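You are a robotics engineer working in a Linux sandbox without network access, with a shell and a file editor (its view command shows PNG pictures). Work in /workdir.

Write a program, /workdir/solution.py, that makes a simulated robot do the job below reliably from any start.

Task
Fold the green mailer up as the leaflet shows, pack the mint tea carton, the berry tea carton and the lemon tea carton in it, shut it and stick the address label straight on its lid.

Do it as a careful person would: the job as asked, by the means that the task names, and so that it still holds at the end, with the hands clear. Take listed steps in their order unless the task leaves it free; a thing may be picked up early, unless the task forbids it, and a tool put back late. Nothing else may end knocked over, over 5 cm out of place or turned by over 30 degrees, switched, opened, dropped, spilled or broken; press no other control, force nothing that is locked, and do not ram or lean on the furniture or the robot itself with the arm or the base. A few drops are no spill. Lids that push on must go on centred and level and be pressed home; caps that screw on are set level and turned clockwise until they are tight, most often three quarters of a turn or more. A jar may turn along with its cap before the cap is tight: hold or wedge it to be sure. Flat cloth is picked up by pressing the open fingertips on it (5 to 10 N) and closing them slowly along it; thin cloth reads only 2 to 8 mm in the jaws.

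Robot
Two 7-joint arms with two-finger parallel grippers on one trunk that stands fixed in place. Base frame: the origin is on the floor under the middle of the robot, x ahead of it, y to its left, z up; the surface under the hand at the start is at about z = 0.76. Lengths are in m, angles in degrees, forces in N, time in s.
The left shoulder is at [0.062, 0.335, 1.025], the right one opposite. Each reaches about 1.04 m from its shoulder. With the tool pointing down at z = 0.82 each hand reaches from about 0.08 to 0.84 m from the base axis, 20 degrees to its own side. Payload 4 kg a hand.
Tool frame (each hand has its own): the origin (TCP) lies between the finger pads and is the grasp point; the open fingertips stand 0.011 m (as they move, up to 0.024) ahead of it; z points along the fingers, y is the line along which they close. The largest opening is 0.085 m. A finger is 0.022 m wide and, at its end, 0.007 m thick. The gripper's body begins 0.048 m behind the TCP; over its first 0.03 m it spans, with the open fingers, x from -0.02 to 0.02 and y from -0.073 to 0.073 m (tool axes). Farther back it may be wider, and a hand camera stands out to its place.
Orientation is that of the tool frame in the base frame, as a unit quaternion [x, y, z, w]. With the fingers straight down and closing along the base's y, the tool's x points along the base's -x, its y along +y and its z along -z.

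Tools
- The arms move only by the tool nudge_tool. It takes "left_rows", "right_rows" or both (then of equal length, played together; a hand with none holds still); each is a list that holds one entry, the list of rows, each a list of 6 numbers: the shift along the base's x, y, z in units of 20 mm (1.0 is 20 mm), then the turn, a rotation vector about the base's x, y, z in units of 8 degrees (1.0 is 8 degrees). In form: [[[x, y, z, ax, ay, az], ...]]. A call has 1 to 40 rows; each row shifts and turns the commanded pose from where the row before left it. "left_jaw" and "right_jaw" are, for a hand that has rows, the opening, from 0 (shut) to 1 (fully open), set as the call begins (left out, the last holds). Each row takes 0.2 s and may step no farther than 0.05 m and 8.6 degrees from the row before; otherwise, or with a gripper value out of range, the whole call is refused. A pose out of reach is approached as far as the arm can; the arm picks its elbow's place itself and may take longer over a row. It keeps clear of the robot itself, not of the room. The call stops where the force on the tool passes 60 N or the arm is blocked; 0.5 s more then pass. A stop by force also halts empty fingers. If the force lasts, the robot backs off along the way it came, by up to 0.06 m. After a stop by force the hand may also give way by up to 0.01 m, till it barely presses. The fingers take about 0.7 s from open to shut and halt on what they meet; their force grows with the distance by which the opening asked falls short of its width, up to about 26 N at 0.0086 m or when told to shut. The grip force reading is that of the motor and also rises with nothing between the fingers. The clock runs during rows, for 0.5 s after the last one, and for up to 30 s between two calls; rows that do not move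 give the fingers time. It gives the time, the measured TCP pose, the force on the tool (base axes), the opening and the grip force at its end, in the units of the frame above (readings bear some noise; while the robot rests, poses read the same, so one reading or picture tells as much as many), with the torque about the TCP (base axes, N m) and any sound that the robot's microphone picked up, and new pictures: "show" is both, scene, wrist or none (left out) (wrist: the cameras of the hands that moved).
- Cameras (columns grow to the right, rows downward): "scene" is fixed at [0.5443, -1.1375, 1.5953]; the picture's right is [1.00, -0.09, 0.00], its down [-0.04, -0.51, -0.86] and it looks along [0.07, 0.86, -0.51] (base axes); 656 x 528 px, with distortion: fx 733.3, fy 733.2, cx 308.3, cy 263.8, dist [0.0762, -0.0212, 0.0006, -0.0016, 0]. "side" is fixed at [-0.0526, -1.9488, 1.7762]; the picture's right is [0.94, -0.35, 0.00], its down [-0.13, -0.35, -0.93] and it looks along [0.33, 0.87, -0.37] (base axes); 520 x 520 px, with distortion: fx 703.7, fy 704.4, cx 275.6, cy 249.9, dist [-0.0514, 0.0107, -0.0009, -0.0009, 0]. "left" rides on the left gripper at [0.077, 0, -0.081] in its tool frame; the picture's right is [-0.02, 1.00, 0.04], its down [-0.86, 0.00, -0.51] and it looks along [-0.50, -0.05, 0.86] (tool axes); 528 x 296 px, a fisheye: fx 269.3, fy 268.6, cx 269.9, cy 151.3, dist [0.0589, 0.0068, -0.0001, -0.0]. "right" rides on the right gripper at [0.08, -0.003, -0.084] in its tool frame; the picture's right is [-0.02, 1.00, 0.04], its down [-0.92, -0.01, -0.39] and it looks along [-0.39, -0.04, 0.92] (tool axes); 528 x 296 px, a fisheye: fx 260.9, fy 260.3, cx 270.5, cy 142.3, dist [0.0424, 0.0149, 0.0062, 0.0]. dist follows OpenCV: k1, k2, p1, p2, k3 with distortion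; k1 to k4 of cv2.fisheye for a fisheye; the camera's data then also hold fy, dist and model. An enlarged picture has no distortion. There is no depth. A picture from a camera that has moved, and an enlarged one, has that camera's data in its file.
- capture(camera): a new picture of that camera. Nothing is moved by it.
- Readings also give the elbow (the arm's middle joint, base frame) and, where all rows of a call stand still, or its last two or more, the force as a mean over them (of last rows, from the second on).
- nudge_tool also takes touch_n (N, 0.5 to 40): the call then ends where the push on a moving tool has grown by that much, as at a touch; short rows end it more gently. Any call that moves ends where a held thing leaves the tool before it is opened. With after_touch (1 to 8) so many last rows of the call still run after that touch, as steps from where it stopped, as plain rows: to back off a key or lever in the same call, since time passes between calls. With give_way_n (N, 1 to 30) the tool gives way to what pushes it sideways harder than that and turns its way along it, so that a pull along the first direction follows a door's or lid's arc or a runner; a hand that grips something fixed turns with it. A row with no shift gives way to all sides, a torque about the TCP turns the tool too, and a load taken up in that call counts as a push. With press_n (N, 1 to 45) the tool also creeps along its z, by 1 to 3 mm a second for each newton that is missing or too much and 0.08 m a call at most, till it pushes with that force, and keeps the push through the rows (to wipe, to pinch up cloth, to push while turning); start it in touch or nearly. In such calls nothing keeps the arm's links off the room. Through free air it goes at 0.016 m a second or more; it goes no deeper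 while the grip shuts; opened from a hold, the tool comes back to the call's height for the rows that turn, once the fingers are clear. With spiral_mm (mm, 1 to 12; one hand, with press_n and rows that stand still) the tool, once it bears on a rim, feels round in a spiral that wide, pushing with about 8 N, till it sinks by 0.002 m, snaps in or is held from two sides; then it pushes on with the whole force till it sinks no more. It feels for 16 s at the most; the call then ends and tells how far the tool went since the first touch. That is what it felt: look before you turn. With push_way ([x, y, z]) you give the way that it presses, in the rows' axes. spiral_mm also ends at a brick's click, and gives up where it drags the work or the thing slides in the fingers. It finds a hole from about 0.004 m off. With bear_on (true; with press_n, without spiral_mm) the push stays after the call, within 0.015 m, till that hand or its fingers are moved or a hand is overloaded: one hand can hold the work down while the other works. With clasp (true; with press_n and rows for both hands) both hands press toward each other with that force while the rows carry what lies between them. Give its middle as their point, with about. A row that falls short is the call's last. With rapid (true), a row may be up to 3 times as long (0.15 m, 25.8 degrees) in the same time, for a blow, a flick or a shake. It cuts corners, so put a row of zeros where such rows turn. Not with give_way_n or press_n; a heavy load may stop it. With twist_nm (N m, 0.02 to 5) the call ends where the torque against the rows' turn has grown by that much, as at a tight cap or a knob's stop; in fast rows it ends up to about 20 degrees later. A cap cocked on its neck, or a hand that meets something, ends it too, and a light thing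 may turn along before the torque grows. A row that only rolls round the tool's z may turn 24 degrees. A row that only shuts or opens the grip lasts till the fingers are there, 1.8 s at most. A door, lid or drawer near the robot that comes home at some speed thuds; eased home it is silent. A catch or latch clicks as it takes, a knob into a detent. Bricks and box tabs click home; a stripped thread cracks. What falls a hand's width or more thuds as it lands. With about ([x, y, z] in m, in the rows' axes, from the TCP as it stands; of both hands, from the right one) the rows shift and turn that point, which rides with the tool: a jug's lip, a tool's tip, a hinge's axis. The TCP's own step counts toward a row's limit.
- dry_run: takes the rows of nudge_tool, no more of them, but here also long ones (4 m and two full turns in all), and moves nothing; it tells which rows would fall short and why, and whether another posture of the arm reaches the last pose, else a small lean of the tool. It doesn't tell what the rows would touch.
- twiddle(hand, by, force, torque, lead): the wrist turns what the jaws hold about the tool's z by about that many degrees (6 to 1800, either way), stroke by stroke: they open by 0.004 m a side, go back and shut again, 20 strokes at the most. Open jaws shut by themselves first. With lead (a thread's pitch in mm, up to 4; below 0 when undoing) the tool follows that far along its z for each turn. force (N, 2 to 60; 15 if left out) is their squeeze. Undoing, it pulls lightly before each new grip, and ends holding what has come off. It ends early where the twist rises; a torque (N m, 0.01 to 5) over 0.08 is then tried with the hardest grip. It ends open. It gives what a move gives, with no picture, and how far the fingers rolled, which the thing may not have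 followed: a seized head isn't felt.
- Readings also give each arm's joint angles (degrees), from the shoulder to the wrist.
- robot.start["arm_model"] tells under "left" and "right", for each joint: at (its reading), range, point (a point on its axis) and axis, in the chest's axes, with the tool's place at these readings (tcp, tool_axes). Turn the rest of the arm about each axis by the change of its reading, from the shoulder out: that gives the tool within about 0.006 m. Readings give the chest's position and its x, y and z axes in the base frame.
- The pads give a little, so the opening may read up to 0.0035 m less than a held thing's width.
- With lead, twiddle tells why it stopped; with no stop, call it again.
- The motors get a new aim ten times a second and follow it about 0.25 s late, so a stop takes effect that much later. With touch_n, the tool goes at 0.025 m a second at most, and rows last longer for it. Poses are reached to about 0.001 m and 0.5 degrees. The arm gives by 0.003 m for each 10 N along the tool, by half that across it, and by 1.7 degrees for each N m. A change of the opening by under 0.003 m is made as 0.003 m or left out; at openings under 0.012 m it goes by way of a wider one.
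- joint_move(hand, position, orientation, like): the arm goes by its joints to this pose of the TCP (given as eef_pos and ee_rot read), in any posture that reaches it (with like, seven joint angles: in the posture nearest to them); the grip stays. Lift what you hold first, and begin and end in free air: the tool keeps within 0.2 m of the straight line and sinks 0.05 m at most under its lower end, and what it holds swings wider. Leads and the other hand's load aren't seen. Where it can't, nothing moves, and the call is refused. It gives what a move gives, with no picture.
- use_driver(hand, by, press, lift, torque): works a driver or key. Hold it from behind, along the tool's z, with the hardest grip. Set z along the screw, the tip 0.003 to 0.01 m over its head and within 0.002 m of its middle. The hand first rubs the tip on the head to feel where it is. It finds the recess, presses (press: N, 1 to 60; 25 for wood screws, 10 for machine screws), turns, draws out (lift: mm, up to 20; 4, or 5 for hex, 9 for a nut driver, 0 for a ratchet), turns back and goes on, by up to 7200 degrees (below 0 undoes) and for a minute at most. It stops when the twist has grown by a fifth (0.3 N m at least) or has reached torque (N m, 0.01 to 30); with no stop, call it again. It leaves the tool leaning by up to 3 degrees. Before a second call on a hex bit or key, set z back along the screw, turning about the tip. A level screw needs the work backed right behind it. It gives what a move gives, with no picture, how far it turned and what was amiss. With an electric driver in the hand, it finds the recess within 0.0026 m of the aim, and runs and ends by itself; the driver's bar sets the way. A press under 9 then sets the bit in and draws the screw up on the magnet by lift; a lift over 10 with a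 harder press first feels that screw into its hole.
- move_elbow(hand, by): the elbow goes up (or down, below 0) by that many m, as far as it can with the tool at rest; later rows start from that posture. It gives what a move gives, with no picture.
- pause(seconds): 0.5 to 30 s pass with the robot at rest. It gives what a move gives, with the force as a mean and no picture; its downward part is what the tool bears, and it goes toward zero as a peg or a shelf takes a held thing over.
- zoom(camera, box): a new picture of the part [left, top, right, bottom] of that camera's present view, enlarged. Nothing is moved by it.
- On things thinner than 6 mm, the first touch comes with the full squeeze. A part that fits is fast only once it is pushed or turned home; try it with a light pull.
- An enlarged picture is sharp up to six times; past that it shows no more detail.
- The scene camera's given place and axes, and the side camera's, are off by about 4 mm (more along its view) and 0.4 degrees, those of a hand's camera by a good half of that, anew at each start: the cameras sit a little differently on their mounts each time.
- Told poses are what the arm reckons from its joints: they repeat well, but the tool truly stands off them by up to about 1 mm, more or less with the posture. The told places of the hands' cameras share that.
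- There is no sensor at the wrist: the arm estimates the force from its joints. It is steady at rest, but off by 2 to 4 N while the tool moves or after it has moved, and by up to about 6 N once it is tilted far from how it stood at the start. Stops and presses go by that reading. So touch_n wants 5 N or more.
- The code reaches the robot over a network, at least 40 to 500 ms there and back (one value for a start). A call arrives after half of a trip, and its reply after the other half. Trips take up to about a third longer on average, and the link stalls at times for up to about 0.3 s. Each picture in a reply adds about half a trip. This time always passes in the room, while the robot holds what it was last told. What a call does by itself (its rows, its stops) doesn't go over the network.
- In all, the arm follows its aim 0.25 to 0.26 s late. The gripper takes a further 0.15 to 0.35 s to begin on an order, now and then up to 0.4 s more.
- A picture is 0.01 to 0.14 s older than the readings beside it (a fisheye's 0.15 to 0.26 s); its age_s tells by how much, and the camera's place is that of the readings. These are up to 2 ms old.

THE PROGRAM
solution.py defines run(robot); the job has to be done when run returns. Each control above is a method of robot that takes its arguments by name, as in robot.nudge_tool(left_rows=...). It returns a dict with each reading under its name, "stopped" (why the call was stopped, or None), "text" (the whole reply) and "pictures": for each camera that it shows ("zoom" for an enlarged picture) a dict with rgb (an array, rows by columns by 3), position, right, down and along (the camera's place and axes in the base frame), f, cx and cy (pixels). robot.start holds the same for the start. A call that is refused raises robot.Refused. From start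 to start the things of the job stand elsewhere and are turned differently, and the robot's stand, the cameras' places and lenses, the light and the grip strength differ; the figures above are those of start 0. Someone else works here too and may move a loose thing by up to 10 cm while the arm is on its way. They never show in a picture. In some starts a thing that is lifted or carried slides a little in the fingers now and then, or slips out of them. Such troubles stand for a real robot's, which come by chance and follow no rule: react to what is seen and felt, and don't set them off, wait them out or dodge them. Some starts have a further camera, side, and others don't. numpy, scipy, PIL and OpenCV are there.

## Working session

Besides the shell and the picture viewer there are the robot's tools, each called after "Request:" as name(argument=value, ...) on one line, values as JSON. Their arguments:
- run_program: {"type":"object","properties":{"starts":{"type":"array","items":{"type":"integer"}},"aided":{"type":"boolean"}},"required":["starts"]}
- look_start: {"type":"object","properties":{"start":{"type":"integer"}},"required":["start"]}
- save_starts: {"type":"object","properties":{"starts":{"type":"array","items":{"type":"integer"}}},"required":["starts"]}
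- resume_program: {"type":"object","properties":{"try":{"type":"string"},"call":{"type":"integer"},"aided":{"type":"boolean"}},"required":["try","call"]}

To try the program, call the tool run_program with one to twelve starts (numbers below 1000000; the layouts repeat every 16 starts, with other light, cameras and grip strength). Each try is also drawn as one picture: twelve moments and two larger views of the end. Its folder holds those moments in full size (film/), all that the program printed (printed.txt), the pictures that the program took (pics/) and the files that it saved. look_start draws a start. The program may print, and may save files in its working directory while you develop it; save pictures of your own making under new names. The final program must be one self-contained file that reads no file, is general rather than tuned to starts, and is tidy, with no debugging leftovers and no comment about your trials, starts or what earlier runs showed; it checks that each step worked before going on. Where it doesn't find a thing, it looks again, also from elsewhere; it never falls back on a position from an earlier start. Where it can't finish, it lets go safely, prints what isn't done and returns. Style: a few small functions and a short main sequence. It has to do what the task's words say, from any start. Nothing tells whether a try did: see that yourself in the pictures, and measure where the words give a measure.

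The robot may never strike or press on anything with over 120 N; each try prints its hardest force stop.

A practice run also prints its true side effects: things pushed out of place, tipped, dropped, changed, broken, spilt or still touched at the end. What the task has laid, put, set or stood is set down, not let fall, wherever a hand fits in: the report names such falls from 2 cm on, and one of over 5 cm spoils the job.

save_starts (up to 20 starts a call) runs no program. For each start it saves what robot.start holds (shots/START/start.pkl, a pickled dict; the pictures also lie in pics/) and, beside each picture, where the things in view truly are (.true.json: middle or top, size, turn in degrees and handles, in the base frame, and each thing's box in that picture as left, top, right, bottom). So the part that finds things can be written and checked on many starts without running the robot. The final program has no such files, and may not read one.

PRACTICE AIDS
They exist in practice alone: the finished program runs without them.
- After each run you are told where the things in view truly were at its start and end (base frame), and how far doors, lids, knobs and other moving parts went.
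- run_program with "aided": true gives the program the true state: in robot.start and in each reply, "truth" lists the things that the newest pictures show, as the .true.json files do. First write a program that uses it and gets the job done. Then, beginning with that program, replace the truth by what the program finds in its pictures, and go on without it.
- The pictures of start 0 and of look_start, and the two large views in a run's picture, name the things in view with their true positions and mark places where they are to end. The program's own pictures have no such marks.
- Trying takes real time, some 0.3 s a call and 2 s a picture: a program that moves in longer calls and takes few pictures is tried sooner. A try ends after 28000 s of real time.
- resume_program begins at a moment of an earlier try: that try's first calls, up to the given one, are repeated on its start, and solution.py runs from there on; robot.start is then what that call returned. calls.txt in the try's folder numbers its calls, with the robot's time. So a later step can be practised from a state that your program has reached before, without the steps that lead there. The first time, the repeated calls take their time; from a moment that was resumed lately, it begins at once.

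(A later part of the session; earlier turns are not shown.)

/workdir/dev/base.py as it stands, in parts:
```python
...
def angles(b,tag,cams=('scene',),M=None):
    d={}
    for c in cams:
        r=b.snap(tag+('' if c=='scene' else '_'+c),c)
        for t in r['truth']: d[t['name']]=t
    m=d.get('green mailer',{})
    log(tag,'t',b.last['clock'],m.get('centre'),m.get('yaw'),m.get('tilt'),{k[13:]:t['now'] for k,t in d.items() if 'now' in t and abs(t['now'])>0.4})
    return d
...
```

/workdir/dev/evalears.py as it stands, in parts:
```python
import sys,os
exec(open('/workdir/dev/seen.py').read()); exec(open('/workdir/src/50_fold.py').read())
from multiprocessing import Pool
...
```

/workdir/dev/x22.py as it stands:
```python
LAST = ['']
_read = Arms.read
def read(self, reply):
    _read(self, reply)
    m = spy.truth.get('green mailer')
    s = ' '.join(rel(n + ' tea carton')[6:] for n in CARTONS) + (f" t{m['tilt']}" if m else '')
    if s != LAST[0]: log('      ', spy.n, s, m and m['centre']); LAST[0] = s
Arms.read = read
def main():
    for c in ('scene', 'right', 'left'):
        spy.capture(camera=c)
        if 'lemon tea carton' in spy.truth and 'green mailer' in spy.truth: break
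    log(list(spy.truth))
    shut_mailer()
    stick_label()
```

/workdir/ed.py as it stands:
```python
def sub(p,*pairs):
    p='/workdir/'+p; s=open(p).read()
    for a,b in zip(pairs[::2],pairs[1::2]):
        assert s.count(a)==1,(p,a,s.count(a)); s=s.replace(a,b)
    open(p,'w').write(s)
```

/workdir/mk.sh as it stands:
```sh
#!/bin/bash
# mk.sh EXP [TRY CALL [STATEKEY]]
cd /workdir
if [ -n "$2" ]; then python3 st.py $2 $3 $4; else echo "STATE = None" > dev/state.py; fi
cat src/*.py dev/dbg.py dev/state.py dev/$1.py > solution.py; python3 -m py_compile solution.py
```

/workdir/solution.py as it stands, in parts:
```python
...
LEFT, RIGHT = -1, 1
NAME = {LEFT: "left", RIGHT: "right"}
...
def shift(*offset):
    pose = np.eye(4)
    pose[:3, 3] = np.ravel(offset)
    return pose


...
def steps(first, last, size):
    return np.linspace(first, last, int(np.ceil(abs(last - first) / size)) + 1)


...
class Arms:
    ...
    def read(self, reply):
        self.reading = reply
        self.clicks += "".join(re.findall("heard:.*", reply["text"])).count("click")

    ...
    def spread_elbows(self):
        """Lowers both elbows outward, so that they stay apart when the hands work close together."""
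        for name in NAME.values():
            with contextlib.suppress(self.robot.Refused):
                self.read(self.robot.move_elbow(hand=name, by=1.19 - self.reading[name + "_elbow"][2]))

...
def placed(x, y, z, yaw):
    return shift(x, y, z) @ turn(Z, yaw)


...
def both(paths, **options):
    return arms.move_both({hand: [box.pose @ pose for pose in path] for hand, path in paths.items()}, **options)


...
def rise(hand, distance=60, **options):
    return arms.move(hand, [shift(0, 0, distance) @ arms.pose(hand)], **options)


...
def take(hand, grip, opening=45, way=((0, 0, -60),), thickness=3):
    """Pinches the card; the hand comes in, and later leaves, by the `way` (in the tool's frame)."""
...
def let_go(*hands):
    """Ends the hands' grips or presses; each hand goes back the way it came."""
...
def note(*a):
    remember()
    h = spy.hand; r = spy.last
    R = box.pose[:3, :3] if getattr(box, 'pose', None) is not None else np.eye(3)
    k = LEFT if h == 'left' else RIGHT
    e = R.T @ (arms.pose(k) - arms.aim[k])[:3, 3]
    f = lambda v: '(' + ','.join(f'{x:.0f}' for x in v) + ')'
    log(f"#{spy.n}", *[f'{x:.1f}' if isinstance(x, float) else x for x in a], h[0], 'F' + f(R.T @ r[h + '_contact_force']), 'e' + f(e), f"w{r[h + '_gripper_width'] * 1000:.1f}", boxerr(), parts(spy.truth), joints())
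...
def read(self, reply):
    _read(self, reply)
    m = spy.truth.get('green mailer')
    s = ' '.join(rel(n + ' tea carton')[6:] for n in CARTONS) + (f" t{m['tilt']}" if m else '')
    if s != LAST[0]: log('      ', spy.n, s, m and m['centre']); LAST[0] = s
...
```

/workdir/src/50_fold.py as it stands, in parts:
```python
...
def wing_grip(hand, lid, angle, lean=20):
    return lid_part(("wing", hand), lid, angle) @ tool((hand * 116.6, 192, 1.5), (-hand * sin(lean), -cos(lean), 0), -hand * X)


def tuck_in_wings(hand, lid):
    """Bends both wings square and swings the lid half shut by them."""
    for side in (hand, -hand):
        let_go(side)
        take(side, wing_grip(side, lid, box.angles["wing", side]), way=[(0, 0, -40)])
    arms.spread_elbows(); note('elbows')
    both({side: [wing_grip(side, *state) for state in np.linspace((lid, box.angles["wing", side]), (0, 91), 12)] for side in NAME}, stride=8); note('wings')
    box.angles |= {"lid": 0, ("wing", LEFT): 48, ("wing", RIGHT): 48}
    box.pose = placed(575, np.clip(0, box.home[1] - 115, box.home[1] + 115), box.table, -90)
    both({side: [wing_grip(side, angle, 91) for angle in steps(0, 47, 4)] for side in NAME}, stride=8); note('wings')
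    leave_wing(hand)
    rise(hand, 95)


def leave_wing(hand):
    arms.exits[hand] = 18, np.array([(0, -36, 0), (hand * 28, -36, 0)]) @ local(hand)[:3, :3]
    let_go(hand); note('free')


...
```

```bash
cd /workdir; cut -c1-170 runs/071_start10013/log.txt | sed -n '2,$p'
```

```text
       310 [  1.   6.  21. -90.] t0 [  2.   5.  38. -90.] t0 [  2.   5.  55. -90.] t0 t0 [0.516, 0.001, 0.753]
#312 taken r F(-2,-1,-4) e(-0,0,0) w3.2 box(0,-0,2,0,t0) B=89 lid=-27 
       313 [  2.   5.  21. -90.] t0 [  2.   4.  38. -90.] t0 [  2.   4.  55. -90.] t0 t0 [0.518, 0.001, 0.753]
#313 lid r F(-2,-1,-3) e(-0,0,1) w3.2 box(0,2,2,0,t0) B=91 lid=-9 
       314 [  2.   5.  21. -89.] t0 [  2.   5.  38. -89.] t0 [  2.   4.  55. -89.] t0 t0 [0.518, 0.001, 0.753]
       315 [  1.   4.  21. -91.] t0 [  2.   4.  38. -90.] t0 [  2.   4.  55. -91.] t0 t0 [0.51, -0.004, 0.753]
#315 tuck l F(2,3,3) e(0,1,3) w0.0 box(5,-6,2,6,t0) B=91 lid=-9 Rw=6 tuck=81 
       317 [  1.   4.  21. -90.] t0 [  2.   4.  38. -90.] t0 [  1.   3.  55. -90.] t0 t0 [0.514, -0.002, 0.753]
#317 free l F(0,0,-2) e(-1,-1,-3) w0.0 box(3,-2,2,2,t0) B=91 F=90 lid=-10 Rw=3 tuck=47 
       318 [  2.   4.  21. -90.] t0 [  2.   4.  38. -90.] t0 [  2.   4.  55. -91.] t0 t0 [0.514, -0.001, 0.753]
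       320 [  1.   4.  21. -90.] t0 [  2.   3.  38. -90.] t0 [  1.   3.  55. -90.] t0 t0 [0.517, 0.0, 0.753]
#320 taken l F(-0,-1,-0) e(0,-1,0) w2.9 box(1,1,2,0,t0) B=91 lid=-10 tuck=47 
       322 [  1.   4.  21. -90.] t0 [  2.   4.  38. -90.] t0 [  1.   3.  55. -90.] t0 t0 [0.517, 0.0, 0.753]
       323 [  1.   4.  21. -91.] t0 [  2.   4.  38. -90.] t0 [  1.   3.  55. -91.] t0 t0 [0.517, 0.0, 0.753]
       325 [  2.   4.  21. -90.] t0 [  2.   4.  38. -90.] t0 [  2.   3.  55. -91.] t0 t0 [0.516, 0.001, 0.753]
#325 taken r F(1,-2,-2) e(-0,-1,0) w3.2 box(0,-0,2,0,t0) lid=-10 tuck=47 
       326 [  2.   5.  21. -90.] t0 [  2.   4.  38. -90.] t0 [  2.   4.  55. -91.] t0 t0 [0.516, 0.001, 0.753]
       327 [  2.   4.  21. -90.] t0 [  3.   4.  38. -90.] t0 [  2.   3.  55. -91.] t0 t0 [0.517, 0.001, 0.753]
#327 elbows r F(-1,-0,-2) e(0,-0,0) w2.9 box(0,1,2,0,t0) lid=-9 tuck=47 
       328 [  1.   5.  21. -90.] t0 [  2.   5.  38. -90.] t0 [  1.   4.  55. -90.] t0 t0 [0.517, -0.001, 0.753]
#328 wings r F(-2,1,-1) e(1,-1,0) w3.2 box(2,1,2,0,t0) Lw=90 Rw=92 tuck=47 
       329 [  0.   0.  22. -90.] t1 [  1.  -1.  39. -90.] t1 [ -0.  -2.  57. -91.] t1 t1 [0.578, -0.003, 0.754]
#329 wings r F(-1,-3,-1) e(0,0,-0) w3.2 box(3,3,3,1,t1) Lw=90 Rw=92 tuck=47  lj7=-170 rj7=-170
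       330 [ -1.   1.  23. -91.] t1 [  1.  -2.  40. -91.] t1 [ -0.  -4.  57. -91.] t1 t1 [0.581, -0.001, 0.754]
       331 [  0.   0.  23. -91.] t1 [  1.  -2.  40. -91.] t1 [  1.  -4.  57. -91.] t1 t1 [0.582, -0.001, 0.754]
#331 free l F(2,-1,1) e(0,-1,0) w18.0 box(1,7,3,0,t1) F=90 Lw=88 lid=46 Rw=91 tuck=47  lj4=138 lj7=-176 rj7=-170
       332 [ -1.   0.  23. -91.] t1 [  1.  -2.  40. -91.] t1 [ -0.  -4.  57. -91.] t1 t1 [0.582, -0.001, 0.754]
       333 [ -0.   1.  23. -90.] t1 [  1.  -2.  40. -90.] t1 [  1.  -4.  57. -91.] t1 t1 [0.582, -0.001, 0.754]
#333 astride l F(-1,-2,-1) e(1,0,-1) w50.0 box(1,5,3,-1,t1) F=90 Lw=88 lid=46 Rw=91 tuck=47  rj7=-170
       334 [ -0.   1.  21. -91.] t0 [  2.  -1.  38. -90.] t0 [  1.  -2.  55. -91.] t0 t0 [0.581, 0.0, 0.753]
       335 [ -0.   2.  21. -91.] t0 [  1.  -1.  38. -90.] t0 [  1.  -2.  55. -91.] t0 t0 [0.58, 0.0, 0.753]
#335 free r F(-2,-3,-2) e(0,-1,0) w18.0 box(0,3,2,-1,t0) F=90 Lw=88 lid=42 Rw=88 tuck=46  rj4=138 rj7=-175
       336 [ -0.   1.  21. -91.] t0 [  1.  -1.  38. -90.] t0 [  1.  -3.  55. -91.] t0 t0 [0.58, 0.0, 0.753]
#338 pinned [83.7 12.9 71.2] r F(0,2,29) e(0,0,0) w0.0 box(0,3,2,-1,t0) B=91 Lw=88 lid=42 Rw=88 tuck=46 
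       339 [ -0.   1.  21. -91.] t0 [  1.  -1.  38. -91.] t0 [  1.  -3.  55. -91.] t0 t0 [0.58, 0.0, 0.753]
#339 in l F(2,-1,1) e(0,0,-0) w50.8 box(0,3,2,-1,t0) F=90 Lw=89 lid=64 Rw=89 tuck=106 
       340 [ -0.   1.  21. -91.] t0 [  1.  -1.  38. -90.] t0 [  1.  -3.  55. -91.] t0 t0 [0.58, 0.0, 0.753]
#340 down l F(1,1,1) e(-0,1,0) w50.4 box(0,3,2,-1,t0) F=89 Lw=89 lid=85 Rw=88 tuck=94 
#341 pressed [ -0.4 -24.7  66.7] l F(4,4,13) e(0,0,0) w51.5 box(0,3,2,-1,t0) F=89 lid=91 Rw=88 tuck=88 
       342 [ -0.   1.  21. -91.] t0 [  1.  -1.  38. -91.] t0 [  1.  -3.  55. -91.] t0 t0 [0.58, 0.0, 0.753]
#352 [0] see mailer q=0.94 [579.4   0.1 750.9 -91.2] err [-0.1 -0.6 -0.1 -0.2] tilt 0 tuck=83 Lw=90 Rw=90 lid=85 | B=91 F=89 Lw=89 lid=91 Rw=88 tuck=88
#352 [1] see mailer q=0.82 [579.6   0.1 750.9 -91.2] err [-0.1 -0.4 -0.1 -0.2] tilt 0 tuck=69 Lw=65 Rw=64 lid=85 | B=91 F=89 Lw=89 lid=91 Rw=88 tuck=88
#352 [2] see mailer q=0.65 [579.2   0.2 750.9 -91.1] err [-0.2 -0.8 -0.1 -0.1] tilt 0 tuck=45 Lw=48 Rw=48 lid=19 | B=91 F=89 Lw=89 lid=91 Rw=88 tuck=88
#360 [3] see label f q=1.00 [352.9 -36.3  60.8  39.7] err [  0.1   4.9 -14.3  -0.5] tilt 0 size 120x118 
#360 [4] see address q=0.96 [388.2 -77.6  75.   39.8] err [ 1.  -1.1 -1.1 -0.3] tilt 0 size 50x70 [np.float64(0.16), np.float64(0.96)]
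#363 [5] see address q=1.00 [386.5 -76.7  75.   39.9] err [ 0.3  0.7 -1.1 -0.3] tilt 0 size 50x70 [np.float64(1.0), np.float64(1.0)]
#366 [6] see address q=1.00 [386.2 -76.4  75.1  39.9] err [ 0.3  1.1 -1.  -0.3] tilt 0 size 50x70 [np.float64(1.0), np.float64(1.0)]
#367 pre r F(-1,-2,-2) e(-2,-0,-0) w22.3 box(0,1,2,0,t0) B=91 F=89 Lw=89 lid=91 Rw=88 tuck=88 
#369 gripped r F(-2,-2,-1) e(-1,0,2) w0.4 box(0,1,2,0,t0) B=91 F=89 Lw=89 lid=91 Rw=88 tuck=88 
#370 peeled r F(-0,-1,-4) e(1,0,-1) w0.4 box(0,1,2,0,t0) B=91 F=89 Lw=89 lid=91 Rw=88 tuck=88 
#373 [7] see mailer q=0.98 [579.8   0.9 750.9 -91.1] err [-0.9 -0.2 -0.1 -0.1] tilt 0  | B=91 F=89 Lw=89 lid=91 Rw=88 tuck=88
#374 shown r F(-2,0,-1) e(0,0,-0) w0.4 box(1,0,2,0,t0) B=91 F=89 Lw=89 lid=91 Rw=88 tuck=88  rj4=137
#377 [8] see address q=0.85 [18.4  4.6 94.2  4.1] err [ -1.4   0.1 -13.9   0. ] tilt 29 size 50x70 [ 1.2  2.6 -0.3  3.2]
#378 laid r F(-2,-4,-0) e(0,0,0) w0.4 box(1,0,2,0,t0) B=91 F=89 Lw=89 lid=91 Rw=88 tuck=88  rj4=138 rj5=-170
#381 pressed l F(1,1,12) e(0,0,0) w0.0 box(1,0,2,0,t0) B=91 F=89 Lw=89 lid=92 Rw=88 tuck=88  rj4=138 rj5=-170
#382 out r F(-0,-0,-2) e(1,-0,0) w7.9 box(1,0,2,0,t0) B=91 F=89 Lw=89 lid=92 Rw=88 tuck=88  rj4=142
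   ! 414 nudge_tool ['right hand out of reach, approached as far as the arm can: row 6 (row 6: joint 5, 7 at its end (1 is at the shoulder); short by 0.001 m and 7.0 degr
#419 [9] see mailer q=0.96 [579.6  -0.1 750.9 -91.2] err [ 0.1 -0.4 -0.1 -0.2] tilt 0  | B=91 F=89 Lw=89 lid=92 Rw=88 tuck=88
#422 [10] see address q=1.00 [21.2  1.7 70.   0.3] err [ 0.4 -0.1 -1.1  0.1] tilt 3 size 50x70 [np.float64(1.0), np.float64(0.98)]
RESULT mint  [ -0.   1.  21. -91.] t0 berry [  1.  -1.  38. -91.] t0 lemon [  1.  -3.  55. -91.] t0 addre [21.  1. 71.  0.] t3 B=91 F=89 Lw=89 lid=92 Rw=88 tuck=88
```

```bash
cd /workdir && cp -r src src071 && python3 - <<'EOF'
from ed import sub
sub('src/50_fold.py', '''    both({side: [wing_grip(side, *state) for state in np.linspace((lid, box.angles["wing", side]), (0, 91), 12)] for side in NAME}, stride=8); note('wings')
''', '''    unloaded = lambda side, lid, angle: shift(0, 0, 2.5 - lid / 16) @ wing_grip(side, lid, angle)
    both({side: [unloaded(side, *state) for state in np.linspace((lid, box.angles["wing", side]), (0, 91), 12)] for side in NAME}, stride=8); note('wings')
''', '''    both({side: [wing_grip(side, angle, 91) for angle in steps(0, 47, 4)] for side in NAME}, stride=8); note('wings')
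''', '''    both({side: [unloaded(side, 0, 91)] for side in NAME}, stride=4); note('dragged')
    both({side: [unloaded(side, angle, 91) for angle in steps(0, 47, 4)] for side in NAME}, stride=8); note('wings')
''')
EOF
sed -i 's/^    stick_label()$//' dev/x22.py && ./mk.sh x22 064_start10013 308 && grep -n "unloaded" solution.py | cut -c1-120; tail -4 solution.py
```

```text
state 308 for call 308
1006:    unloaded = lambda side, lid, angle: shift(0, 0, 2.5 - lid / 16) @ wing_grip(side, lid, angle)
1007:    both({side: [unloaded(side, *state) for state in np.linspace((lid, box.angles["wing", side]), (0, 91), 12)] for
1010:    both({side: [unloaded(side, 0, 91)] for side in NAME}, stride=4); note('dragged')
1011:    both({side: [unloaded(side, angle, 91) for angle in steps(0, 47, 4)] for side in NAME}, stride=8); note('wings'
        if 'lemon tea carton' in spy.truth and 'green mailer' in spy.truth: break
    log(list(spy.truth))
    shut_mailer()
```

Request:
resume_program(try="064_start10013", call=308, aided=true)

```text
start 10013: the program ran to its end; ended at 882 s after 46 calls; force stops 0; side effects: none; picture: runs/072_start10013/film.png
truly, at the start (base frame, m): green mailer middle [0.501, 0.053, 0.753], turned -137.0 degrees; mint tea carton middle [0.571, 0.385, 0.768], turned -148.0 degrees; green mailer inside top [0.503, 0.05, 0.754], turned -137.0 degrees; berry tea carton middle [0.478, 0.403, 0.768], turned -99.0 degrees; lemon tea carton middle [0.404, 0.407, 0.768], turned -129.0 degrees; address label middle [0.494, -0.385, 0.827], turned -51.0 degrees; tea carton board middle [0.486, 0.392, 0.756], turned -95.0 degrees; water jug middle [0.647, 0.623, 0.856], turned 173.0 degrees; kettle lid middle [0.862, 0.52,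 0.966], turned to -0.0 degrees (shut 0.0, open 82.0); milk jug middle [0.799, 0.324, 0.801], turned -123.0 degrees; kettle middle [0.834, 0.523, 0.865], turned 174.0 degrees; green mailer right outer wall middle [0.411, -0.03, 0.753], turned to -0.0 degrees (shut 90.0, open 0.0); green mailer right wall top middle [0.383, -0.055, 0.753], turned to 0.0 degrees (shut 90.0, open 0.0); green mailer left front ear middle [0.522, 0.191, 0.753], turned to -0.0 degrees (shut 90.0, open 0.0); green mailer right front ear middle [0.362, 0.043, 0.753], turned to -0.0 degrees (shut 90.0, open 0.0); green mailer left inner wall middle [0.645, 0.186, 0.753], turned to 0.0 degrees (shut 90.0, open 0.0)
truly, at the end (base frame, m): lemon tea carton middle [0.579, -0.002, 0.797], turned 179.0 degrees; address label middle [0.494, -0.385, 0.827], turned -51.0 degrees; green mailer left wall top middle [0.579, 0.085, 0.821], turned to 82.9 degrees (shut 90.0, open 0.0); green mailer right wall top middle [0.577, -0.086, 0.821], turned to 84.4 degrees (shut 90.0, open 0.0); green mailer left lid wing middle [0.581, 0.077, 0.794], turned to 89.1 degrees (shut 90.0, open 0.0); green mailer right lid wing middle [0.579, -0.078, 0.793], turned to 88.1 degrees (shut 90.0, open 0.0); green mailer left outer wall middle [0.579, 0.088, 0.787], turned to 89.6 degrees (shut 90.0, open 0.0); green mailer right outer wall middle [0.577, -0.089, 0.787], turned to 89.7 degrees (shut 90.0, open 0.0); green mailer left inner wall middle [0.579, 0.081, 0.788], turned to 96.4 degrees (shut 90.0, open 0.0); green mailer right inner wall middle [0.578, -0.083, 0.788], turned to 95.9 degrees (shut 90.0, open 0.0); green mailer lid middle [0.579, -0.001, 0.819], turned to 91.4 degrees (shut 90.0, open 0.0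); label feeder middle [0.532, -0.355, 0.789], turned -51.0 degrees; green mailer front wall middle [0.524, 0.0, 0.787], turned to 89.3 degrees (shut 90.0, open 0.0); green mailer tuck flap middle [0.527, 0.0, 0.786], turned to 88.2 degrees (shut 90.0, open 0.0); green mailer back wall middle [0.632, -0.001, 0.787], turned to 91.1 degrees (shut 90.0, open 0.0); tea carton board middle [0.486, 0.392, 0.756], turned -95.0 degrees
truly, parts that move: kettle lid turns from 0 (shut) to 82 (open) degrees: -0 at the start, -0 to -0 on the way, -0 at the end; green mailer right outer wall turns from 90 (shut) to 0 (open) degrees: -0 at the start, -0 to 89.9 on the way, 89.7 at the end; green mailer right wall top turns from 90 (shut) to 0 (open) degrees: 0 at the start, 0 to 84.4 on the way, 84.4 at the end; green mailer left front ear turns from 90 (shut) to 0 (open) degrees: -0 at the start, -0 to 89.5 on the way, 89.5 at the end; green mailer right front ear turns from 90 (shut) to 0 (open) degrees: -0 at the start, -0 to 89.5 on the way, 89.5 at the end; green mailer left inner wall turns from 90 (shut) to 0 (open) degrees: 0 at the start, 0 to 96.4 on the way, 96.4 at the end; green mailer right lid wing turns from 90 (shut) to 0 (open) degrees: -0.5 at the start, -0.5 to 92.7 on the way, 88.1 at the end; green mailer left lid wing turns from 90 (shut) to 0 (open) degrees: 1.1 at the start, -1.5 to 89.8 on the way, 89.1 at the end
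```

```bash
cd /workdir && cut -c1-140 runs/072_start10013/log.txt | sed -n '/elbows/,/pinned/p;$p'
```

```text
#327 elbows r F(2,-1,-2) e(1,1,-0) w2.9 box(0,2,2,0,t0) lid=-9 tuck=47 
       328 [  1.   5.  23. -90.] t1 [  2.   4.  40. -90.] t1 [  1.   3.  57. -90.] t1 t1 [0.519, -0.002, 0.754]
#328 wings r F(1,0,-3) e(-0,0,0) w3.2 box(3,3,3,1,t1) Lw=90 Rw=92 tuck=47 
       329 [  1.   2.  22. -90.] t1 [  2.   1.  39. -90.] t1 [  1.  -1.  56. -90.] t1 t1 [0.577, -0.004, 0.754]
#329 dragged r F(1,-0,-2) e(0,0,-0) w2.9 box(4,2,3,1,t1) Lw=89 Rw=93 tuck=47 
       330 [  1.   6.  21. -90.] t0 [  1.   4.  38. -90.] t0 [  1.  -0.  55. -91.] t0 t0 [0.576, -0.002, 0.753]
#330 wings r F(-1,-2,0) e(0,-0,1) w3.2 box(2,1,2,2,t0) Lw=90 Rw=92 tuck=47  lj7=-170 rj7=-170
       331 [  1.   6.  21. -90.] t0 [  2.   4.  38. -90.] t0 [  1.  -0.  55. -90.] t0 t0 [0.577, -0.001, 0.753]
       332 [  2.   5.  21. -90.] t0 [  2.   3.  38. -90.] t0 [  2.  -1.  56. -90.] t0 t0 [0.579, -0.001, 0.753]
#332 free l F(3,-1,1) e(-0,-0,1) w18.0 box(1,4,2,0,t0) F=90 Lw=88 lid=45 Rw=91 tuck=47  lj4=138 lj7=-175 rj7=-170
       333 [  2.   5.  21. -90.] t0 [  2.   3.  38. -90.] t0 [  2.  -1.  55. -90.] t0 t0 [0.579, -0.001, 0.753]
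       334 [  2.   6.  21. -90.] t0 [  2.   4.  38. -90.] t0 [  2.   0.  55. -91.] t0 t0 [0.579, -0.001, 0.753]
#334 astride l F(-0,0,-1) e(1,1,-0) w50.0 box(1,2,2,0,t0) F=90 Lw=88 lid=45 Rw=90 tuck=47  rj7=-170
       335 [  1.   5.  21. -90.] t0 [  2.   4.  38. -89.] t0 [  1.   0.  55. -90.] t0 t0 [0.579, -0.001, 0.753]
#336 free r F(-4,-2,-1) e(-0,-0,0) w18.0 box(1,2,2,-1,t0) F=90 Lw=88 lid=40 Rw=88 tuck=48  rj4=138 rj7=-175
#339 pinned [84.4 13.4 71.4] r F(-1,2,29) e(0,0,0) w0.0 box(1,2,2,-1,t0) B=91 Lw=88 lid=40 Rw=88 tuck=48 
RESULT mint  [  1.   6.  21. -90.] t0 berry [  2.   5.  38. -89.] t0 lemon [  1.   1.  55. -90.] t0 addre [385. -77.  76.  40.] t0 B=91 F=89
```

```bash
cd /workdir && python3 - <<'EOF'
s=open('src/50_fold.py').read()
a=s.index('def tuck_in_wings'); b=s.index('def leave_wing')
s=s[:a]+'''def swing_wings(states, stride=8):
    """Leads the lid and its wings through these pairs of angles, taking the weight off the mailer's back edge."""
    both({side: [shift(0, 0, 2 - lid / 19) @ wing_grip(side, lid, wing) for lid, wing in states] for side in NAME}, stride=stride); note('wings')


def tuck_in_wings(hand, lid):
    """Bends both wings square and swings the lid half shut by them."""
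    for side in (hand, -hand):
        let_go(side)
        take(side, wing_grip(side, lid, box.angles["wing", side]), way=[(0, 0, -40)])
    arms.spread_elbows(); note('elbows')
    swing_wings(np.linspace((lid, box.angles["wing", hand]), (0, 91), 12))
    box.angles |= {"lid": 0, ("wing", LEFT): 48, ("wing", RIGHT): 48}
    box.pose = placed(575, np.clip(0, box.home[1] - 115, box.home[1] + 115), box.table, -90)
    swing_wings([(0, 91)], stride=4)
    swing_wings([(angle, 91) for angle in steps(0, 47, 4)])
    leave_wing(hand)
    rise(hand, 95)


'''+s[b:]
open('src/50_fold.py','w').write(s)
EOF
./mk.sh x1 && python3 -m pyflakes solution.py 2>/dev/null | head; tail -7 solution.py; grep -n "^STATE\|^N0" solution.py; rm -rf src073; cp -r src src073
```

```text
    hush()
STATE = None
def main():
    import builtins
    global print
    print = lambda *a, **k: builtins.print(*a, **k) if k else log('RESULT', *a)
    real_run(spy)
1326:N0 = 0
1441:STATE = None
```

Request:
run_program(starts=[20000,20001,20003,20004,20005,20006,20008,20010,20011,20012])

```text
start 20000: the program ran to its end; ended at 998 s after 410 calls; force stops 0; side effects: none; picture: runs/073_start20000/film.png
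truly, at the start (base frame, m): green mailer middle [0.567, 0.086, 0.761], turned -100.0 degrees; mint tea carton middle [0.446, 0.412, 0.776], turned 104.0 degrees; green mailer inside top [0.571, 0.085, 0.763], turned -100.0 degrees; berry tea carton middle [0.515, 0.448, 0.776], turned 115.0 degrees; lemon tea carton middle [0.583, 0.468, 0.776], turned -70.0 degrees; address label middle [0.535, -0.247, 0.835], turned -115.0 degrees; tea carton board middle [0.519, 0.431, 0.764], turned -68.0 degrees; green mailer right front ear middle [0.463, -0.007, 0.761], turned to -0.0 degrees (shut 90.0, open 0.0); green mailer left inner wall middle [0.601, 0.279, 0.761], turned to 0.0 degrees (shut 90.0, open 0.0); green mailer front wall middle [0.481, 0.101, 0.761], turned to 0.0 degrees (shut 90.0, open 0.0); green mailer left wall top middle [0.595, 0.243, 0.761], turned to 0.0 degrees (shut 90.0, open 0.0); green mailer left front ear middle [0.501, 0.208, 0.761], turned to -0.0 degrees (shut 90.0, open 0.0); green mailer right outer wall middle [0.546, -0.035, 0.761], turned to -0.0 degrees (shut 90.0, open 0.0); green mailer right wall top middle [0.539, -0.072, 0.761], turned to 0.0 degrees (shut 90.0, open 0.0); green mailer right inner wall middle [0.533, -0.108, 0.761], turned to 0.0 degrees (shut 90.0, open 0.0); green mailer left outer wall middle [0.588, 0.206, 0.761], turned to -0.0 degrees (shut 90.0, open 0.0)
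truly, at the end (base frame, m): green mailer middle [0.576, 0.002, 0.761], turned -90.0 degrees; mint tea carton middle [0.581, 0.0, 0.771], turned 0.0 degrees; green mailer inside top [0.58, 0.002, 0.763], turned -90.0 degrees; berry tea carton middle [0.58, 0.001, 0.788], turned 0.0 degrees; lemon tea carton middle [0.578, 0.001, 0.805], turned 179.0 degrees; address label middle [0.577, -0.018, 0.829], turned -91.0 degrees; green mailer right wall top middle [0.575, -0.083, 0.83], turned to 84.8 degrees (shut 90.0, open 0.0); green mailer left wall top middle [0.576, 0.087, 0.83], turned to 84.7 degrees (shut 90.0, open 0.0); green mailer right lid wing middle [0.577, -0.076, 0.802], turned to 88.1 degrees (shut 90.0, open 0.0); green mailer left lid wing middle [0.578, 0.079, 0.802], turned to 89.1 degrees (shut 90.0, open 0.0); green mailer right outer wall middle [0.575, -0.087, 0.796], turned to 89.7 degrees (shut 90.0, open 0.0); green mailer left outer wall middle [0.576, 0.09, 0.796], turned to 89.6 degrees (shut 90.0, open 0.0); green mailer right inner wall middle [0.575, -0.08, 0.797], turned to 95.5 degrees (shut 90.0, open 0.0); green mailer right front ear middle [0.545, -0.083, 0.794], turned to 89.5 degrees (shut 90.0, open 0.0); green mailer left front ear middle [0.546, 0.087, 0.794], turned to 89.5 degrees (shut 90.0, open 0.0); green mailer left inner wall middle [0.576, 0.083, 0.797], turned to 94.7 degrees (shut 90.0, open 0.0)
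truly, parts that move: green mailer right front ear turns from 90 (shut) to 0 (open) degrees: -0 at the start, -17.6 to 152.1 on the way, 89.5 at the end; green mailer left inner wall turns from 90 (shut) to 0 (open) degrees: 0 at the start, 0 to 106.7 on the way, 94.7 at the end; green mailer front wall turns from 90 (shut) to 0 (open) degrees: 0 at the start, 0 to 142.9 on the way, 89.3 at the end; green mailer left wall top turns from 90 (shut) to 0 (open) degrees: 0 at the start, 0 to 95.7 on the way, 84.7 at the end; green mailer left front ear turns from 90 (shut) to 0 (open) degrees: -0 at the start, -17.6 to 150.5 on the way, 89.5 at the end; green mailer right outer wall turns from 90 (shut) to 0 (open) degrees: -0 at the start, -0 to 89.8 on the way, 89.7 at the end; green mailer right wall top turns from 90 (shut) to 0 (open) degrees: 0 at the start, 0 to 98.1 on the way, 84.8 at the end; green mailer right inner wall turns from 90 (shut) to 0 (open) degrees: 0 at the start, 0 to 106.1 on the way, 95.5 at the end

start 20001: the program ran to its end; ended at 1139 s after 419 calls; force stops 0; side effects: none; picture: runs/073_start20001/film.png
truly, at the start (base frame, m): green mailer middle [0.479, -0.114, 0.761], turned -84.0 degrees; mint tea carton middle [0.442, 0.25, 0.775], turned 92.0 degrees; green mailer inside top [0.483, -0.113, 0.763], turned -84.0 degrees; berry tea carton middle [0.613, 0.233, 0.775], turned -106.0 degrees; lemon tea carton middle [0.518, 0.243, 0.775], turned 93.0 degrees; address label middle [0.4, -0.415, 0.835], turned -115.0 degrees; green mailer right outer wall middle [0.491, -0.235, 0.761], turned to -0.0 degrees (shut 90.0, open 0.0); green mailer right back ear middle [0.575, -0.214, 0.761], turned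 to 0.0 degrees (shut 90.0, open 0.0); green mailer back wall middle [0.566, -0.105, 0.761], turned to -0.0 degrees (shut 90.0, open 0.0); green mailer right wall top middle [0.494, -0.273, 0.761], turned to 0.0 degrees (shut 90.0, open 0.0); green mailer right front ear middle [0.403, -0.23, 0.761], turned to -0.0 degrees (shut 90.0, open 0.0); green mailer right inner wall middle [0.498, -0.309, 0.761], turned to 0.0 degrees (shut 90.0, open 0.0); green mailer front wall middle [0.391, -0.122, 0.761], turned to 0.0 degrees (shut 90.0, open 0.0); green mailer right lid wing middle [0.662, -0.198, 0.761], turned to 0.0 degrees (shut 90.0, open 0.0); green mailer lid middle [0.652, -0.097, 0.761], turned to -0.0 degrees (shut 90.0, open 0.0); green mailer left back ear middle [0.554, 0.003, 0.761], turned to 0.0 degrees (shut 90.0, open 0.0)
truly, at the end (base frame, m): green mailer middle [0.577, 0.003, 0.761], turned -91.0 degrees; mint tea carton middle [0.584, -0.001, 0.771], turned -1.0 degrees; green mailer inside top [0.581, 0.003, 0.763], turned -91.0 degrees; berry tea carton middle [0.583, -0.001, 0.787], turned 180.0 degrees; lemon tea carton middle [0.579, 0.0, 0.803], turned -2.0 degrees; address label middle [0.577, -0.017, 0.829], turned -93.0 degrees; green mailer right wall top middle [0.576, -0.082, 0.83], turned to 84.3 degrees (shut 90.0, open 0.0); green mailer left wall top middle [0.578, 0.088, 0.83], turned to 82.7 degrees (shut 90.0, open 0.0); green mailer right lid wing middle [0.578, -0.075, 0.802], turned to 88.1 degrees (shut 90.0, open 0.0); green mailer right outer wall middle [0.576, -0.086, 0.795], turned to 89.7 degrees (shut 90.0, open 0.0); green mailer left lid wing middle [0.579, 0.08, 0.802], turned to 89.1 degrees (shut 90.0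, open 0.0); green mailer right inner wall middle [0.576, -0.079, 0.796], turned to 96.0 degrees (shut 90.0, open 0.0); green mailer right front ear middle [0.546, -0.082, 0.794], turned to 89.5 degrees (shut 90.0, open 0.0); green mailer left outer wall middle [0.578, 0.091, 0.795], turned to 89.6 degrees (shut 90.0, open 0.0); green mailer left front ear middle [0.547, 0.088, 0.794], turned to 89.5 degrees (shut 90.0, open 0.0); green mailer left inner wall middle [0.578, 0.084, 0.797], turned to 96.7 degrees (shut 90.0, open 0.0)
truly, parts that move: green mailer right outer wall turns from 90 (shut) to 0 (open) degrees: -0 at the start, -0 to 89.7 on the way, 89.7 at the end; green mailer right back ear turns from 90 (shut) to 0 (open) degrees: 0 at the start, -6.4 to 153.2 on the way, 89.5 at the end; green mailer back wall turns from 90 (shut) to 0 (open) degrees: -0 at the start, -0.4 to 138 on the way, 91 at the end; green mailer right wall top turns from 90 (shut) to 0 (open) degrees: 0 at the start, 0 to 98 on the way, 84.3 at the end; green mailer right front ear turns from 90 (shut) to 0 (open) degrees: -0 at the start, -14.9 to 150.5 on the way, 89.5 at the end; green mailer right inner wall turns from 90 (shut) to 0 (open) degrees: 0 at the start, 0 to 100.2 on the way, 96 at the end; green mailer front wall turns from 90 (shut) to 0 (open) degrees: 0 at the start, 0 to 142.2 on the way, 89.3 at the end; green mailer right lid wing turns from 90 (shut) to 0 (open) degrees: 0 at the start, -1.3 to 91.7 on the way, 88.1 at the end

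start 20003: the program ran to its end; ended at 1093 s after 418 calls; force stops 0; side effects: none; picture: runs/073_start20003/film.png
truly, at the start (base frame, m): green mailer middle [0.606, 0.152, 0.763], turned -126.0 degrees; mint tea carton middle [0.66, 0.441, 0.778], turned -76.0 degrees; green mailer inside top [0.609, 0.15, 0.765], turned -126.0 degrees; berry tea carton middle [0.504, 0.409, 0.778], turned -69.0 degrees; lemon tea carton middle [0.596, 0.42, 0.778], turned -79.0 degrees; address label middle [0.506, -0.268, 0.837], turned -110.0 degrees; tea carton board middle [0.584, 0.421, 0.766], turned -82.0 degrees; green mailer left front ear middle [0.599, 0.291, 0.763], turned to -0.0 degrees (shut 90.0, open 0.0); green mailer front wall middle [0.535, 0.204, 0.763], turned to 0.0 degrees (shut 90.0, open 0.0); green mailer right inner wall middle [0.492, -0.007, 0.763], turned to 0.0 degrees (shut 90.0, open 0.0); green mailer right wall top middle [0.513, 0.022, 0.763], turned to 0.0 degrees (shut 90.0, open 0.0); green mailer left outer wall middle [0.677, 0.252, 0.763], turned to -0.0 degrees (shut 90.0, open 0.0); green mailer left wall top middle [0.699, 0.282, 0.763], turned to 0.0 degrees (shut 90.0, open 0.0); green mailer right front ear middle [0.472, 0.114, 0.763], turned to -0.0 degrees (shut 90.0, open 0.0); green mailer right outer wall middle [0.535, 0.053, 0.763], turned to -0.0 degrees (shut 90.0, open 0.0); green mailer left inner wall middle [0.721, 0.312, 0.763], turned to 0.0 degrees (shut 90.0, open 0.0)
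truly, at the end (base frame, m): green mailer middle [0.575, 0.002, 0.763], turned -90.0 degrees; mint tea carton middle [0.574, 0.001, 0.773], turned 180.0 degrees; green mailer inside top [0.579, 0.002, 0.765], turned -90.0 degrees; berry tea carton middle [0.573, 0.001, 0.79], turned -180.0 degrees; lemon tea carton middle [0.57, 0.001, 0.807], turned 180.0 degrees; address label middle [0.575, -0.017, 0.831], turned -92.0 degrees; green mailer right wall top middle [0.575, -0.083, 0.832], turned to 85.3 degrees (shut 90.0, open 0.0); green mailer left wall top middle [0.576, 0.087, 0.832], turned to 84.4 degrees (shut 90.0, open 0.0); green mailer right lid wing middle [0.576, -0.076, 0.804], turned to 88.1 degrees (shut 90.0, open 0.0); green mailer left lid wing middle [0.577, 0.079, 0.804], turned to 89.1 degrees (shut 90.0, open 0.0); green mailer right outer wall middle [0.575, -0.087, 0.798], turned to 89.7 degrees (shut 90.0, open 0.0); green mailer left outer wall middle [0.576, 0.09, 0.798], turned to 89.6 degrees (shut 90.0, open 0.0); green mailer left front ear middle [0.545, 0.087, 0.796], turned to 89.5 degrees (shut 90.0, open 0.0); green mailer right inner wall middle [0.575, -0.08, 0.799], turned to 95.0 degrees (shut 90.0, open 0.0); green mailer right front ear middle [0.544, -0.083, 0.796], turned to 89.5 degrees (shut 90.0, open 0.0); green mailer left inner wall middle [0.576, 0.083, 0.799], turned to 95.0 degrees (shut 90.0, open 0.0)
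truly, parts that move: green mailer left front ear turns from 90 (shut) to 0 (open) degrees: -0 at the start, -13.2 to 151.2 on the way, 89.5 at the end; green mailer front wall turns from 90 (shut) to 0 (open) degrees: 0 at the start, 0 to 141.4 on the way, 89.3 at the end; green mailer right inner wall turns from 90 (shut) to 0 (open) degrees: 0 at the start, 0 to 106 on the way, 95 at the end; green mailer right wall top turns from 90 (shut) to 0 (open) degrees: 0 at the start, 0 to 98 on the way, 85.3 at the end; green mailer left outer wall turns from 90 (shut) to 0 (open) degrees: -0 at the start, -0 to 90.4 on the way, 89.6 at the end; green mailer left wall top turns from 90 (shut) to 0 (open) degrees: 0 at the start, 0 to 93.2 on the way, 84.4 at the end; green mailer right front ear turns from 90 (shut) to 0 (open) degrees: -0 at the start, -13.2 to 150.4 on the way, 89.5 at the end; green mailer right outer wall turns from 90 (shut) to 0 (open) degrees: -0 at the start, -0 to 90 on the way, 89.7 at the end

start 20004: the program ran to its end; ended at 979 s after 408 calls; force stops 0; side effects: none; picture: runs/073_start20004/film.png
truly, at the start (base frame, m): green mailer middle [0.508, -0.014, 0.769], turned -87.0 degrees; mint tea carton middle [0.686, 0.309, 0.784], turned -83.0 degrees; green mailer inside top [0.512, -0.014, 0.77], turned -87.0 degrees; berry tea carton middle [0.533, 0.317, 0.784], turned 121.0 degrees; lemon tea carton middle [0.619, 0.327, 0.784], turned 86.0 degrees; address label middle [0.482, -0.356, 0.843], turned -75.0 degrees; tea carton board middle [0.606, 0.322, 0.771], turned 88.0 degrees; water jug middle [0.665, 0.539, 0.872], turned 167.0 degrees; green mailer right front ear middle [0.427, -0.127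, 0.769], turned to -0.0 degrees (shut 90.0, open 0.0); green mailer left inner wall middle [0.499, 0.182, 0.769], turned to 0.0 degrees (shut 90.0, open 0.0); green mailer right outer wall middle [0.514, -0.137, 0.769], turned to -0.0 degrees (shut 90.0, open 0.0); green mailer right wall top middle [0.516, -0.174, 0.769], turned to 0.0 degrees (shut 90.0, open 0.0); green mailer right inner wall middle [0.517, -0.211, 0.769], turned to 0.0 degrees (shut 90.0, open 0.0); green mailer front wall middle [0.421, -0.018, 0.769], turned to 0.0 degrees (shut 90.0, open 0.0); green mailer left wall top middle [0.501, 0.145, 0.769], turned to 0.0 degrees (shut 90.0, open 0.0); green mailer right back ear middle [0.6, -0.119, 0.769], turned to 0.0 degrees (shut 90.0, open 0.0)
truly, at the end (base frame, m): green mailer middle [0.574, 0.003, 0.769], turned -90.0 degrees; mint tea carton middle [0.58, 0.001, 0.779], turned -179.0 degrees; green mailer inside top [0.578, 0.003, 0.77], turned -90.0 degrees; berry tea carton middle [0.579, 0.0, 0.797], turned 0.0 degrees; lemon tea carton middle [0.572, 0.001, 0.815], turned 0.0 degrees; address label middle [0.576, -0.018, 0.836], turned -91.0 degrees; green mailer right wall top middle [0.574, -0.083, 0.837], turned to 84.5 degrees (shut 90.0, open 0.0); green mailer left wall top middle [0.574, 0.088, 0.837], turned to 83.0 degrees (shut 90.0, open 0.0); green mailer right lid wing middle [0.576, -0.075, 0.809], turned to 88.1 degrees (shut 90.0, open 0.0); green mailer left lid wing middle [0.576, 0.08, 0.809], turned to 89.1 degrees (shut 90.0, open 0.0); green mailer right outer wall middle [0.574, -0.086, 0.803], turned to 89.7 degrees (shut 90.0, open 0.0); green mailer left outer wall middle [0.574, 0.091, 0.803], turned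 to 89.6 degrees (shut 90.0, open 0.0); green mailer right inner wall middle [0.574, -0.079, 0.804], turned to 95.8 degrees (shut 90.0, open 0.0); green mailer right front ear middle [0.544, -0.082, 0.802], turned to 89.5 degrees (shut 90.0, open 0.0); green mailer left inner wall middle [0.574, 0.084, 0.804], turned to 96.4 degrees (shut 90.0, open 0.0); green mailer left front ear middle [0.544, 0.088, 0.802], turned to 89.5 degrees (shut 90.0, open 0.0)
truly, parts that move: green mailer right front ear turns from 90 (shut) to 0 (open) degrees: -0 at the start, -14.8 to 150.9 on the way, 89.5 at the end; green mailer left inner wall turns from 90 (shut) to 0 (open) degrees: 0 at the start, 0 to 109.1 on the way, 96.4 at the end; green mailer right outer wall turns from 90 (shut) to 0 (open) degrees: -0 at the start, -0 to 89.9 on the way, 89.7 at the end; green mailer right wall top turns from 90 (shut) to 0 (open) degrees: 0 at the start, 0 to 98 on the way, 84.5 at the end; green mailer right inner wall turns from 90 (shut) to 0 (open) degrees: 0 at the start, 0 to 106.6 on the way, 95.8 at the end; green mailer front wall turns from 90 (shut) to 0 (open) degrees: 0 at the start, 0 to 142.2 on the way, 89.3 at the end; green mailer left wall top turns from 90 (shut) to 0 (open) degrees: 0 at the start, 0 to 95.2 on the way, 83 at the end; green mailer right back ear turns from 90 (shut) to 0 (open) degrees: 0 at the start, -5.5 to 152.2 on the way, 89.5 at the end

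start 20005: the program ran to its end; ended at 1028 s after 440 calls; force stops 0; side effects: none; picture: runs/073_start20005/film.png
truly, at the start (base frame, m): green mailer middle [0.551, 0.02, 0.77], turned -120.0 degrees; mint tea carton middle [0.57, 0.39, 0.784], turned 27.0 degrees; green mailer inside top [0.555, 0.018, 0.771], turned -120.0 degrees; berry tea carton middle [0.658, 0.421, 0.784], turned -57.0 degrees; lemon tea carton middle [0.492, 0.357, 0.784], turned -70.0 degrees; address label middle [0.539, -0.262, 0.843], turned -123.0 degrees; tea carton board middle [0.57, 0.39, 0.772], turned -67.0 degrees; green mailer right wall top middle [0.471, -0.118, 0.77], turned to 0.0 degrees (shut 90.0, open 0.0); green mailer right outer wall middle [0.49, -0.086, 0.77], turned to -0.0 degrees (shut 90.0, open 0.0); green mailer right inner wall middle [0.452, -0.15, 0.77], turned to 0.0 degrees (shut 90.0, open 0.0); green mailer left front ear middle [0.531, 0.157, 0.77], turned to -0.0 degrees (shut 90.0, open 0.0); green mailer right front ear middle [0.422, -0.031, 0.77], turned to -0.0 degrees (shut 90.0, open 0.0); green mailer left inner wall middle [0.65, 0.19, 0.77], turned to 0.0 degrees (shut 90.0, open 0.0); green mailer left wall top middle [0.632, 0.158, 0.77], turned to 0.0 degrees (shut 90.0, open 0.0); green mailer right back ear middle [0.571, -0.118, 0.77], turned to 0.0 degrees (shut 90.0, open 0.0); green mailer left outer wall middle [0.613, 0.125, 0.77], turned to -0.0 degrees (shut 90.0, open 0.0)
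truly, at the end (base frame, m): green mailer middle [0.576, 0.002, 0.77], turned -90.0 degrees; mint tea carton middle [0.576, 0.001, 0.78], turned 1.0 degrees; green mailer inside top [0.58, 0.002, 0.771], turned -90.0 degrees; berry tea carton middle [0.578, 0.002, 0.798], turned -180.0 degrees; lemon tea carton middle [0.573, 0.002, 0.815], turned -180.0 degrees; address label middle [0.576, -0.018, 0.837], turned -91.0 degrees; green mailer right wall top middle [0.576, -0.083, 0.838], turned to 85.3 degrees (shut 90.0, open 0.0); green mailer left wall top middle [0.576, 0.087, 0.838], turned to 83.9 degrees (shut 90.0, open 0.0); green mailer right lid wing middle [0.578, -0.076, 0.81], turned to 88.1 degrees (shut 90.0, open 0.0); green mailer right outer wall middle [0.576, -0.087, 0.804], turned to 89.7 degrees (shut 90.0, open 0.0); green mailer left lid wing middle [0.578, 0.079, 0.81], turned to 89.1 degrees (shut 90.0, open 0.0); green mailer right front ear middle [0.546, -0.083, 0.802], turned to 89.5 degrees (shut 90.0, open 0.0); green mailer right inner wall middle [0.576, -0.08, 0.805], turned to 95.1 degrees (shut 90.0, open 0.0); green mailer left outer wall middle [0.576, 0.09, 0.804], turned to 89.6 degrees (shut 90.0, open 0.0); green mailer left front ear middle [0.546, 0.087, 0.802], turned to 89.5 degrees (shut 90.0, open 0.0); green mailer left inner wall middle [0.576, 0.083, 0.805], turned to 95.4 degrees (shut 90.0, open 0.0)
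truly, parts that move: green mailer right wall top turns from 90 (shut) to 0 (open) degrees: 0 at the start, 0 to 98 on the way, 85.3 at the end; green mailer right outer wall turns from 90 (shut) to 0 (open) degrees: -0 at the start, -0 to 89.7 on the way, 89.7 at the end; green mailer right inner wall turns from 90 (shut) to 0 (open) degrees: 0 at the start, 0 to 102.4 on the way, 95.1 at the end; green mailer left front ear turns from 90 (shut) to 0 (open) degrees: -0 at the start, -16.3 to 151.2 on the way, 89.5 at the end; green mailer right front ear turns from 90 (shut) to 0 (open) degrees: -0 at the start, -16.3 to 149.9 on the way, 89.5 at the end; green mailer left inner wall turns from 90 (shut) to 0 (open) degrees: 0 at the start, 0 to 109.6 on the way, 95.4 at the end; green mailer left wall top turns from 90 (shut) to 0 (open) degrees: 0 at the start, 0 to 94.8 on the way, 83.9 at the end; green mailer right back ear turns from 90 (shut) to 0 (open) degrees: 0 at the start, -6.6 to 153 on the way, 89.5 at the end

start 20006: the program ran to its end; ended at 1143 s after 425 calls; force stops 0; side effects: none; picture: runs/073_start20006/film.png
truly, at the start (base frame, m): green mailer middle [0.579, -0.112, 0.765], turned -135.0 degrees; mint tea carton middle [0.566, 0.239, 0.779], turned 5.0 degrees; green mailer inside top [0.582, -0.115, 0.766], turned -135.0 degrees; berry tea carton middle [0.557, 0.324, 0.779], turned -170.0 degrees; lemon tea carton middle [0.589, 0.159, 0.779], turned -149.0 degrees; address label middle [0.543, -0.449, 0.838], turned -77.0 degrees; green mailer right inner wall middle [0.441, -0.252, 0.765], turned to 0.0 degrees (shut 90.0, open 0.0); green mailer right wall top middle [0.467, -0.226, 0.765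], turned to 0.0 degrees (shut 90.0, open 0.0); green mailer right outer wall middle [0.493, -0.199, 0.765], turned to -0.0 degrees (shut 90.0, open 0.0); green mailer right front ear middle [0.441, -0.129, 0.765], turned to -0.0 degrees (shut 90.0, open 0.0); tea carton board middle [0.578, 0.234, 0.767], turned 7.0 degrees; green mailer right back ear middle [0.565, -0.25, 0.765], turned to 0.0 degrees (shut 90.0, open 0.0); green mailer left front ear middle [0.594, 0.027, 0.765], turned to -0.0 degrees (shut 90.0, open 0.0); green mailer front wall middle [0.517, -0.05, 0.765], turned to 0.0 degrees (shut 90.0, open 0.0); green mailer back wall middle [0.642, -0.174, 0.765], turned to -0.0 degrees (shut 90.0, open 0.0); green mailer right lid wing middle [0.632, -0.307, 0.765], turned to 0.0 degrees (shut 90.0, open 0.0)
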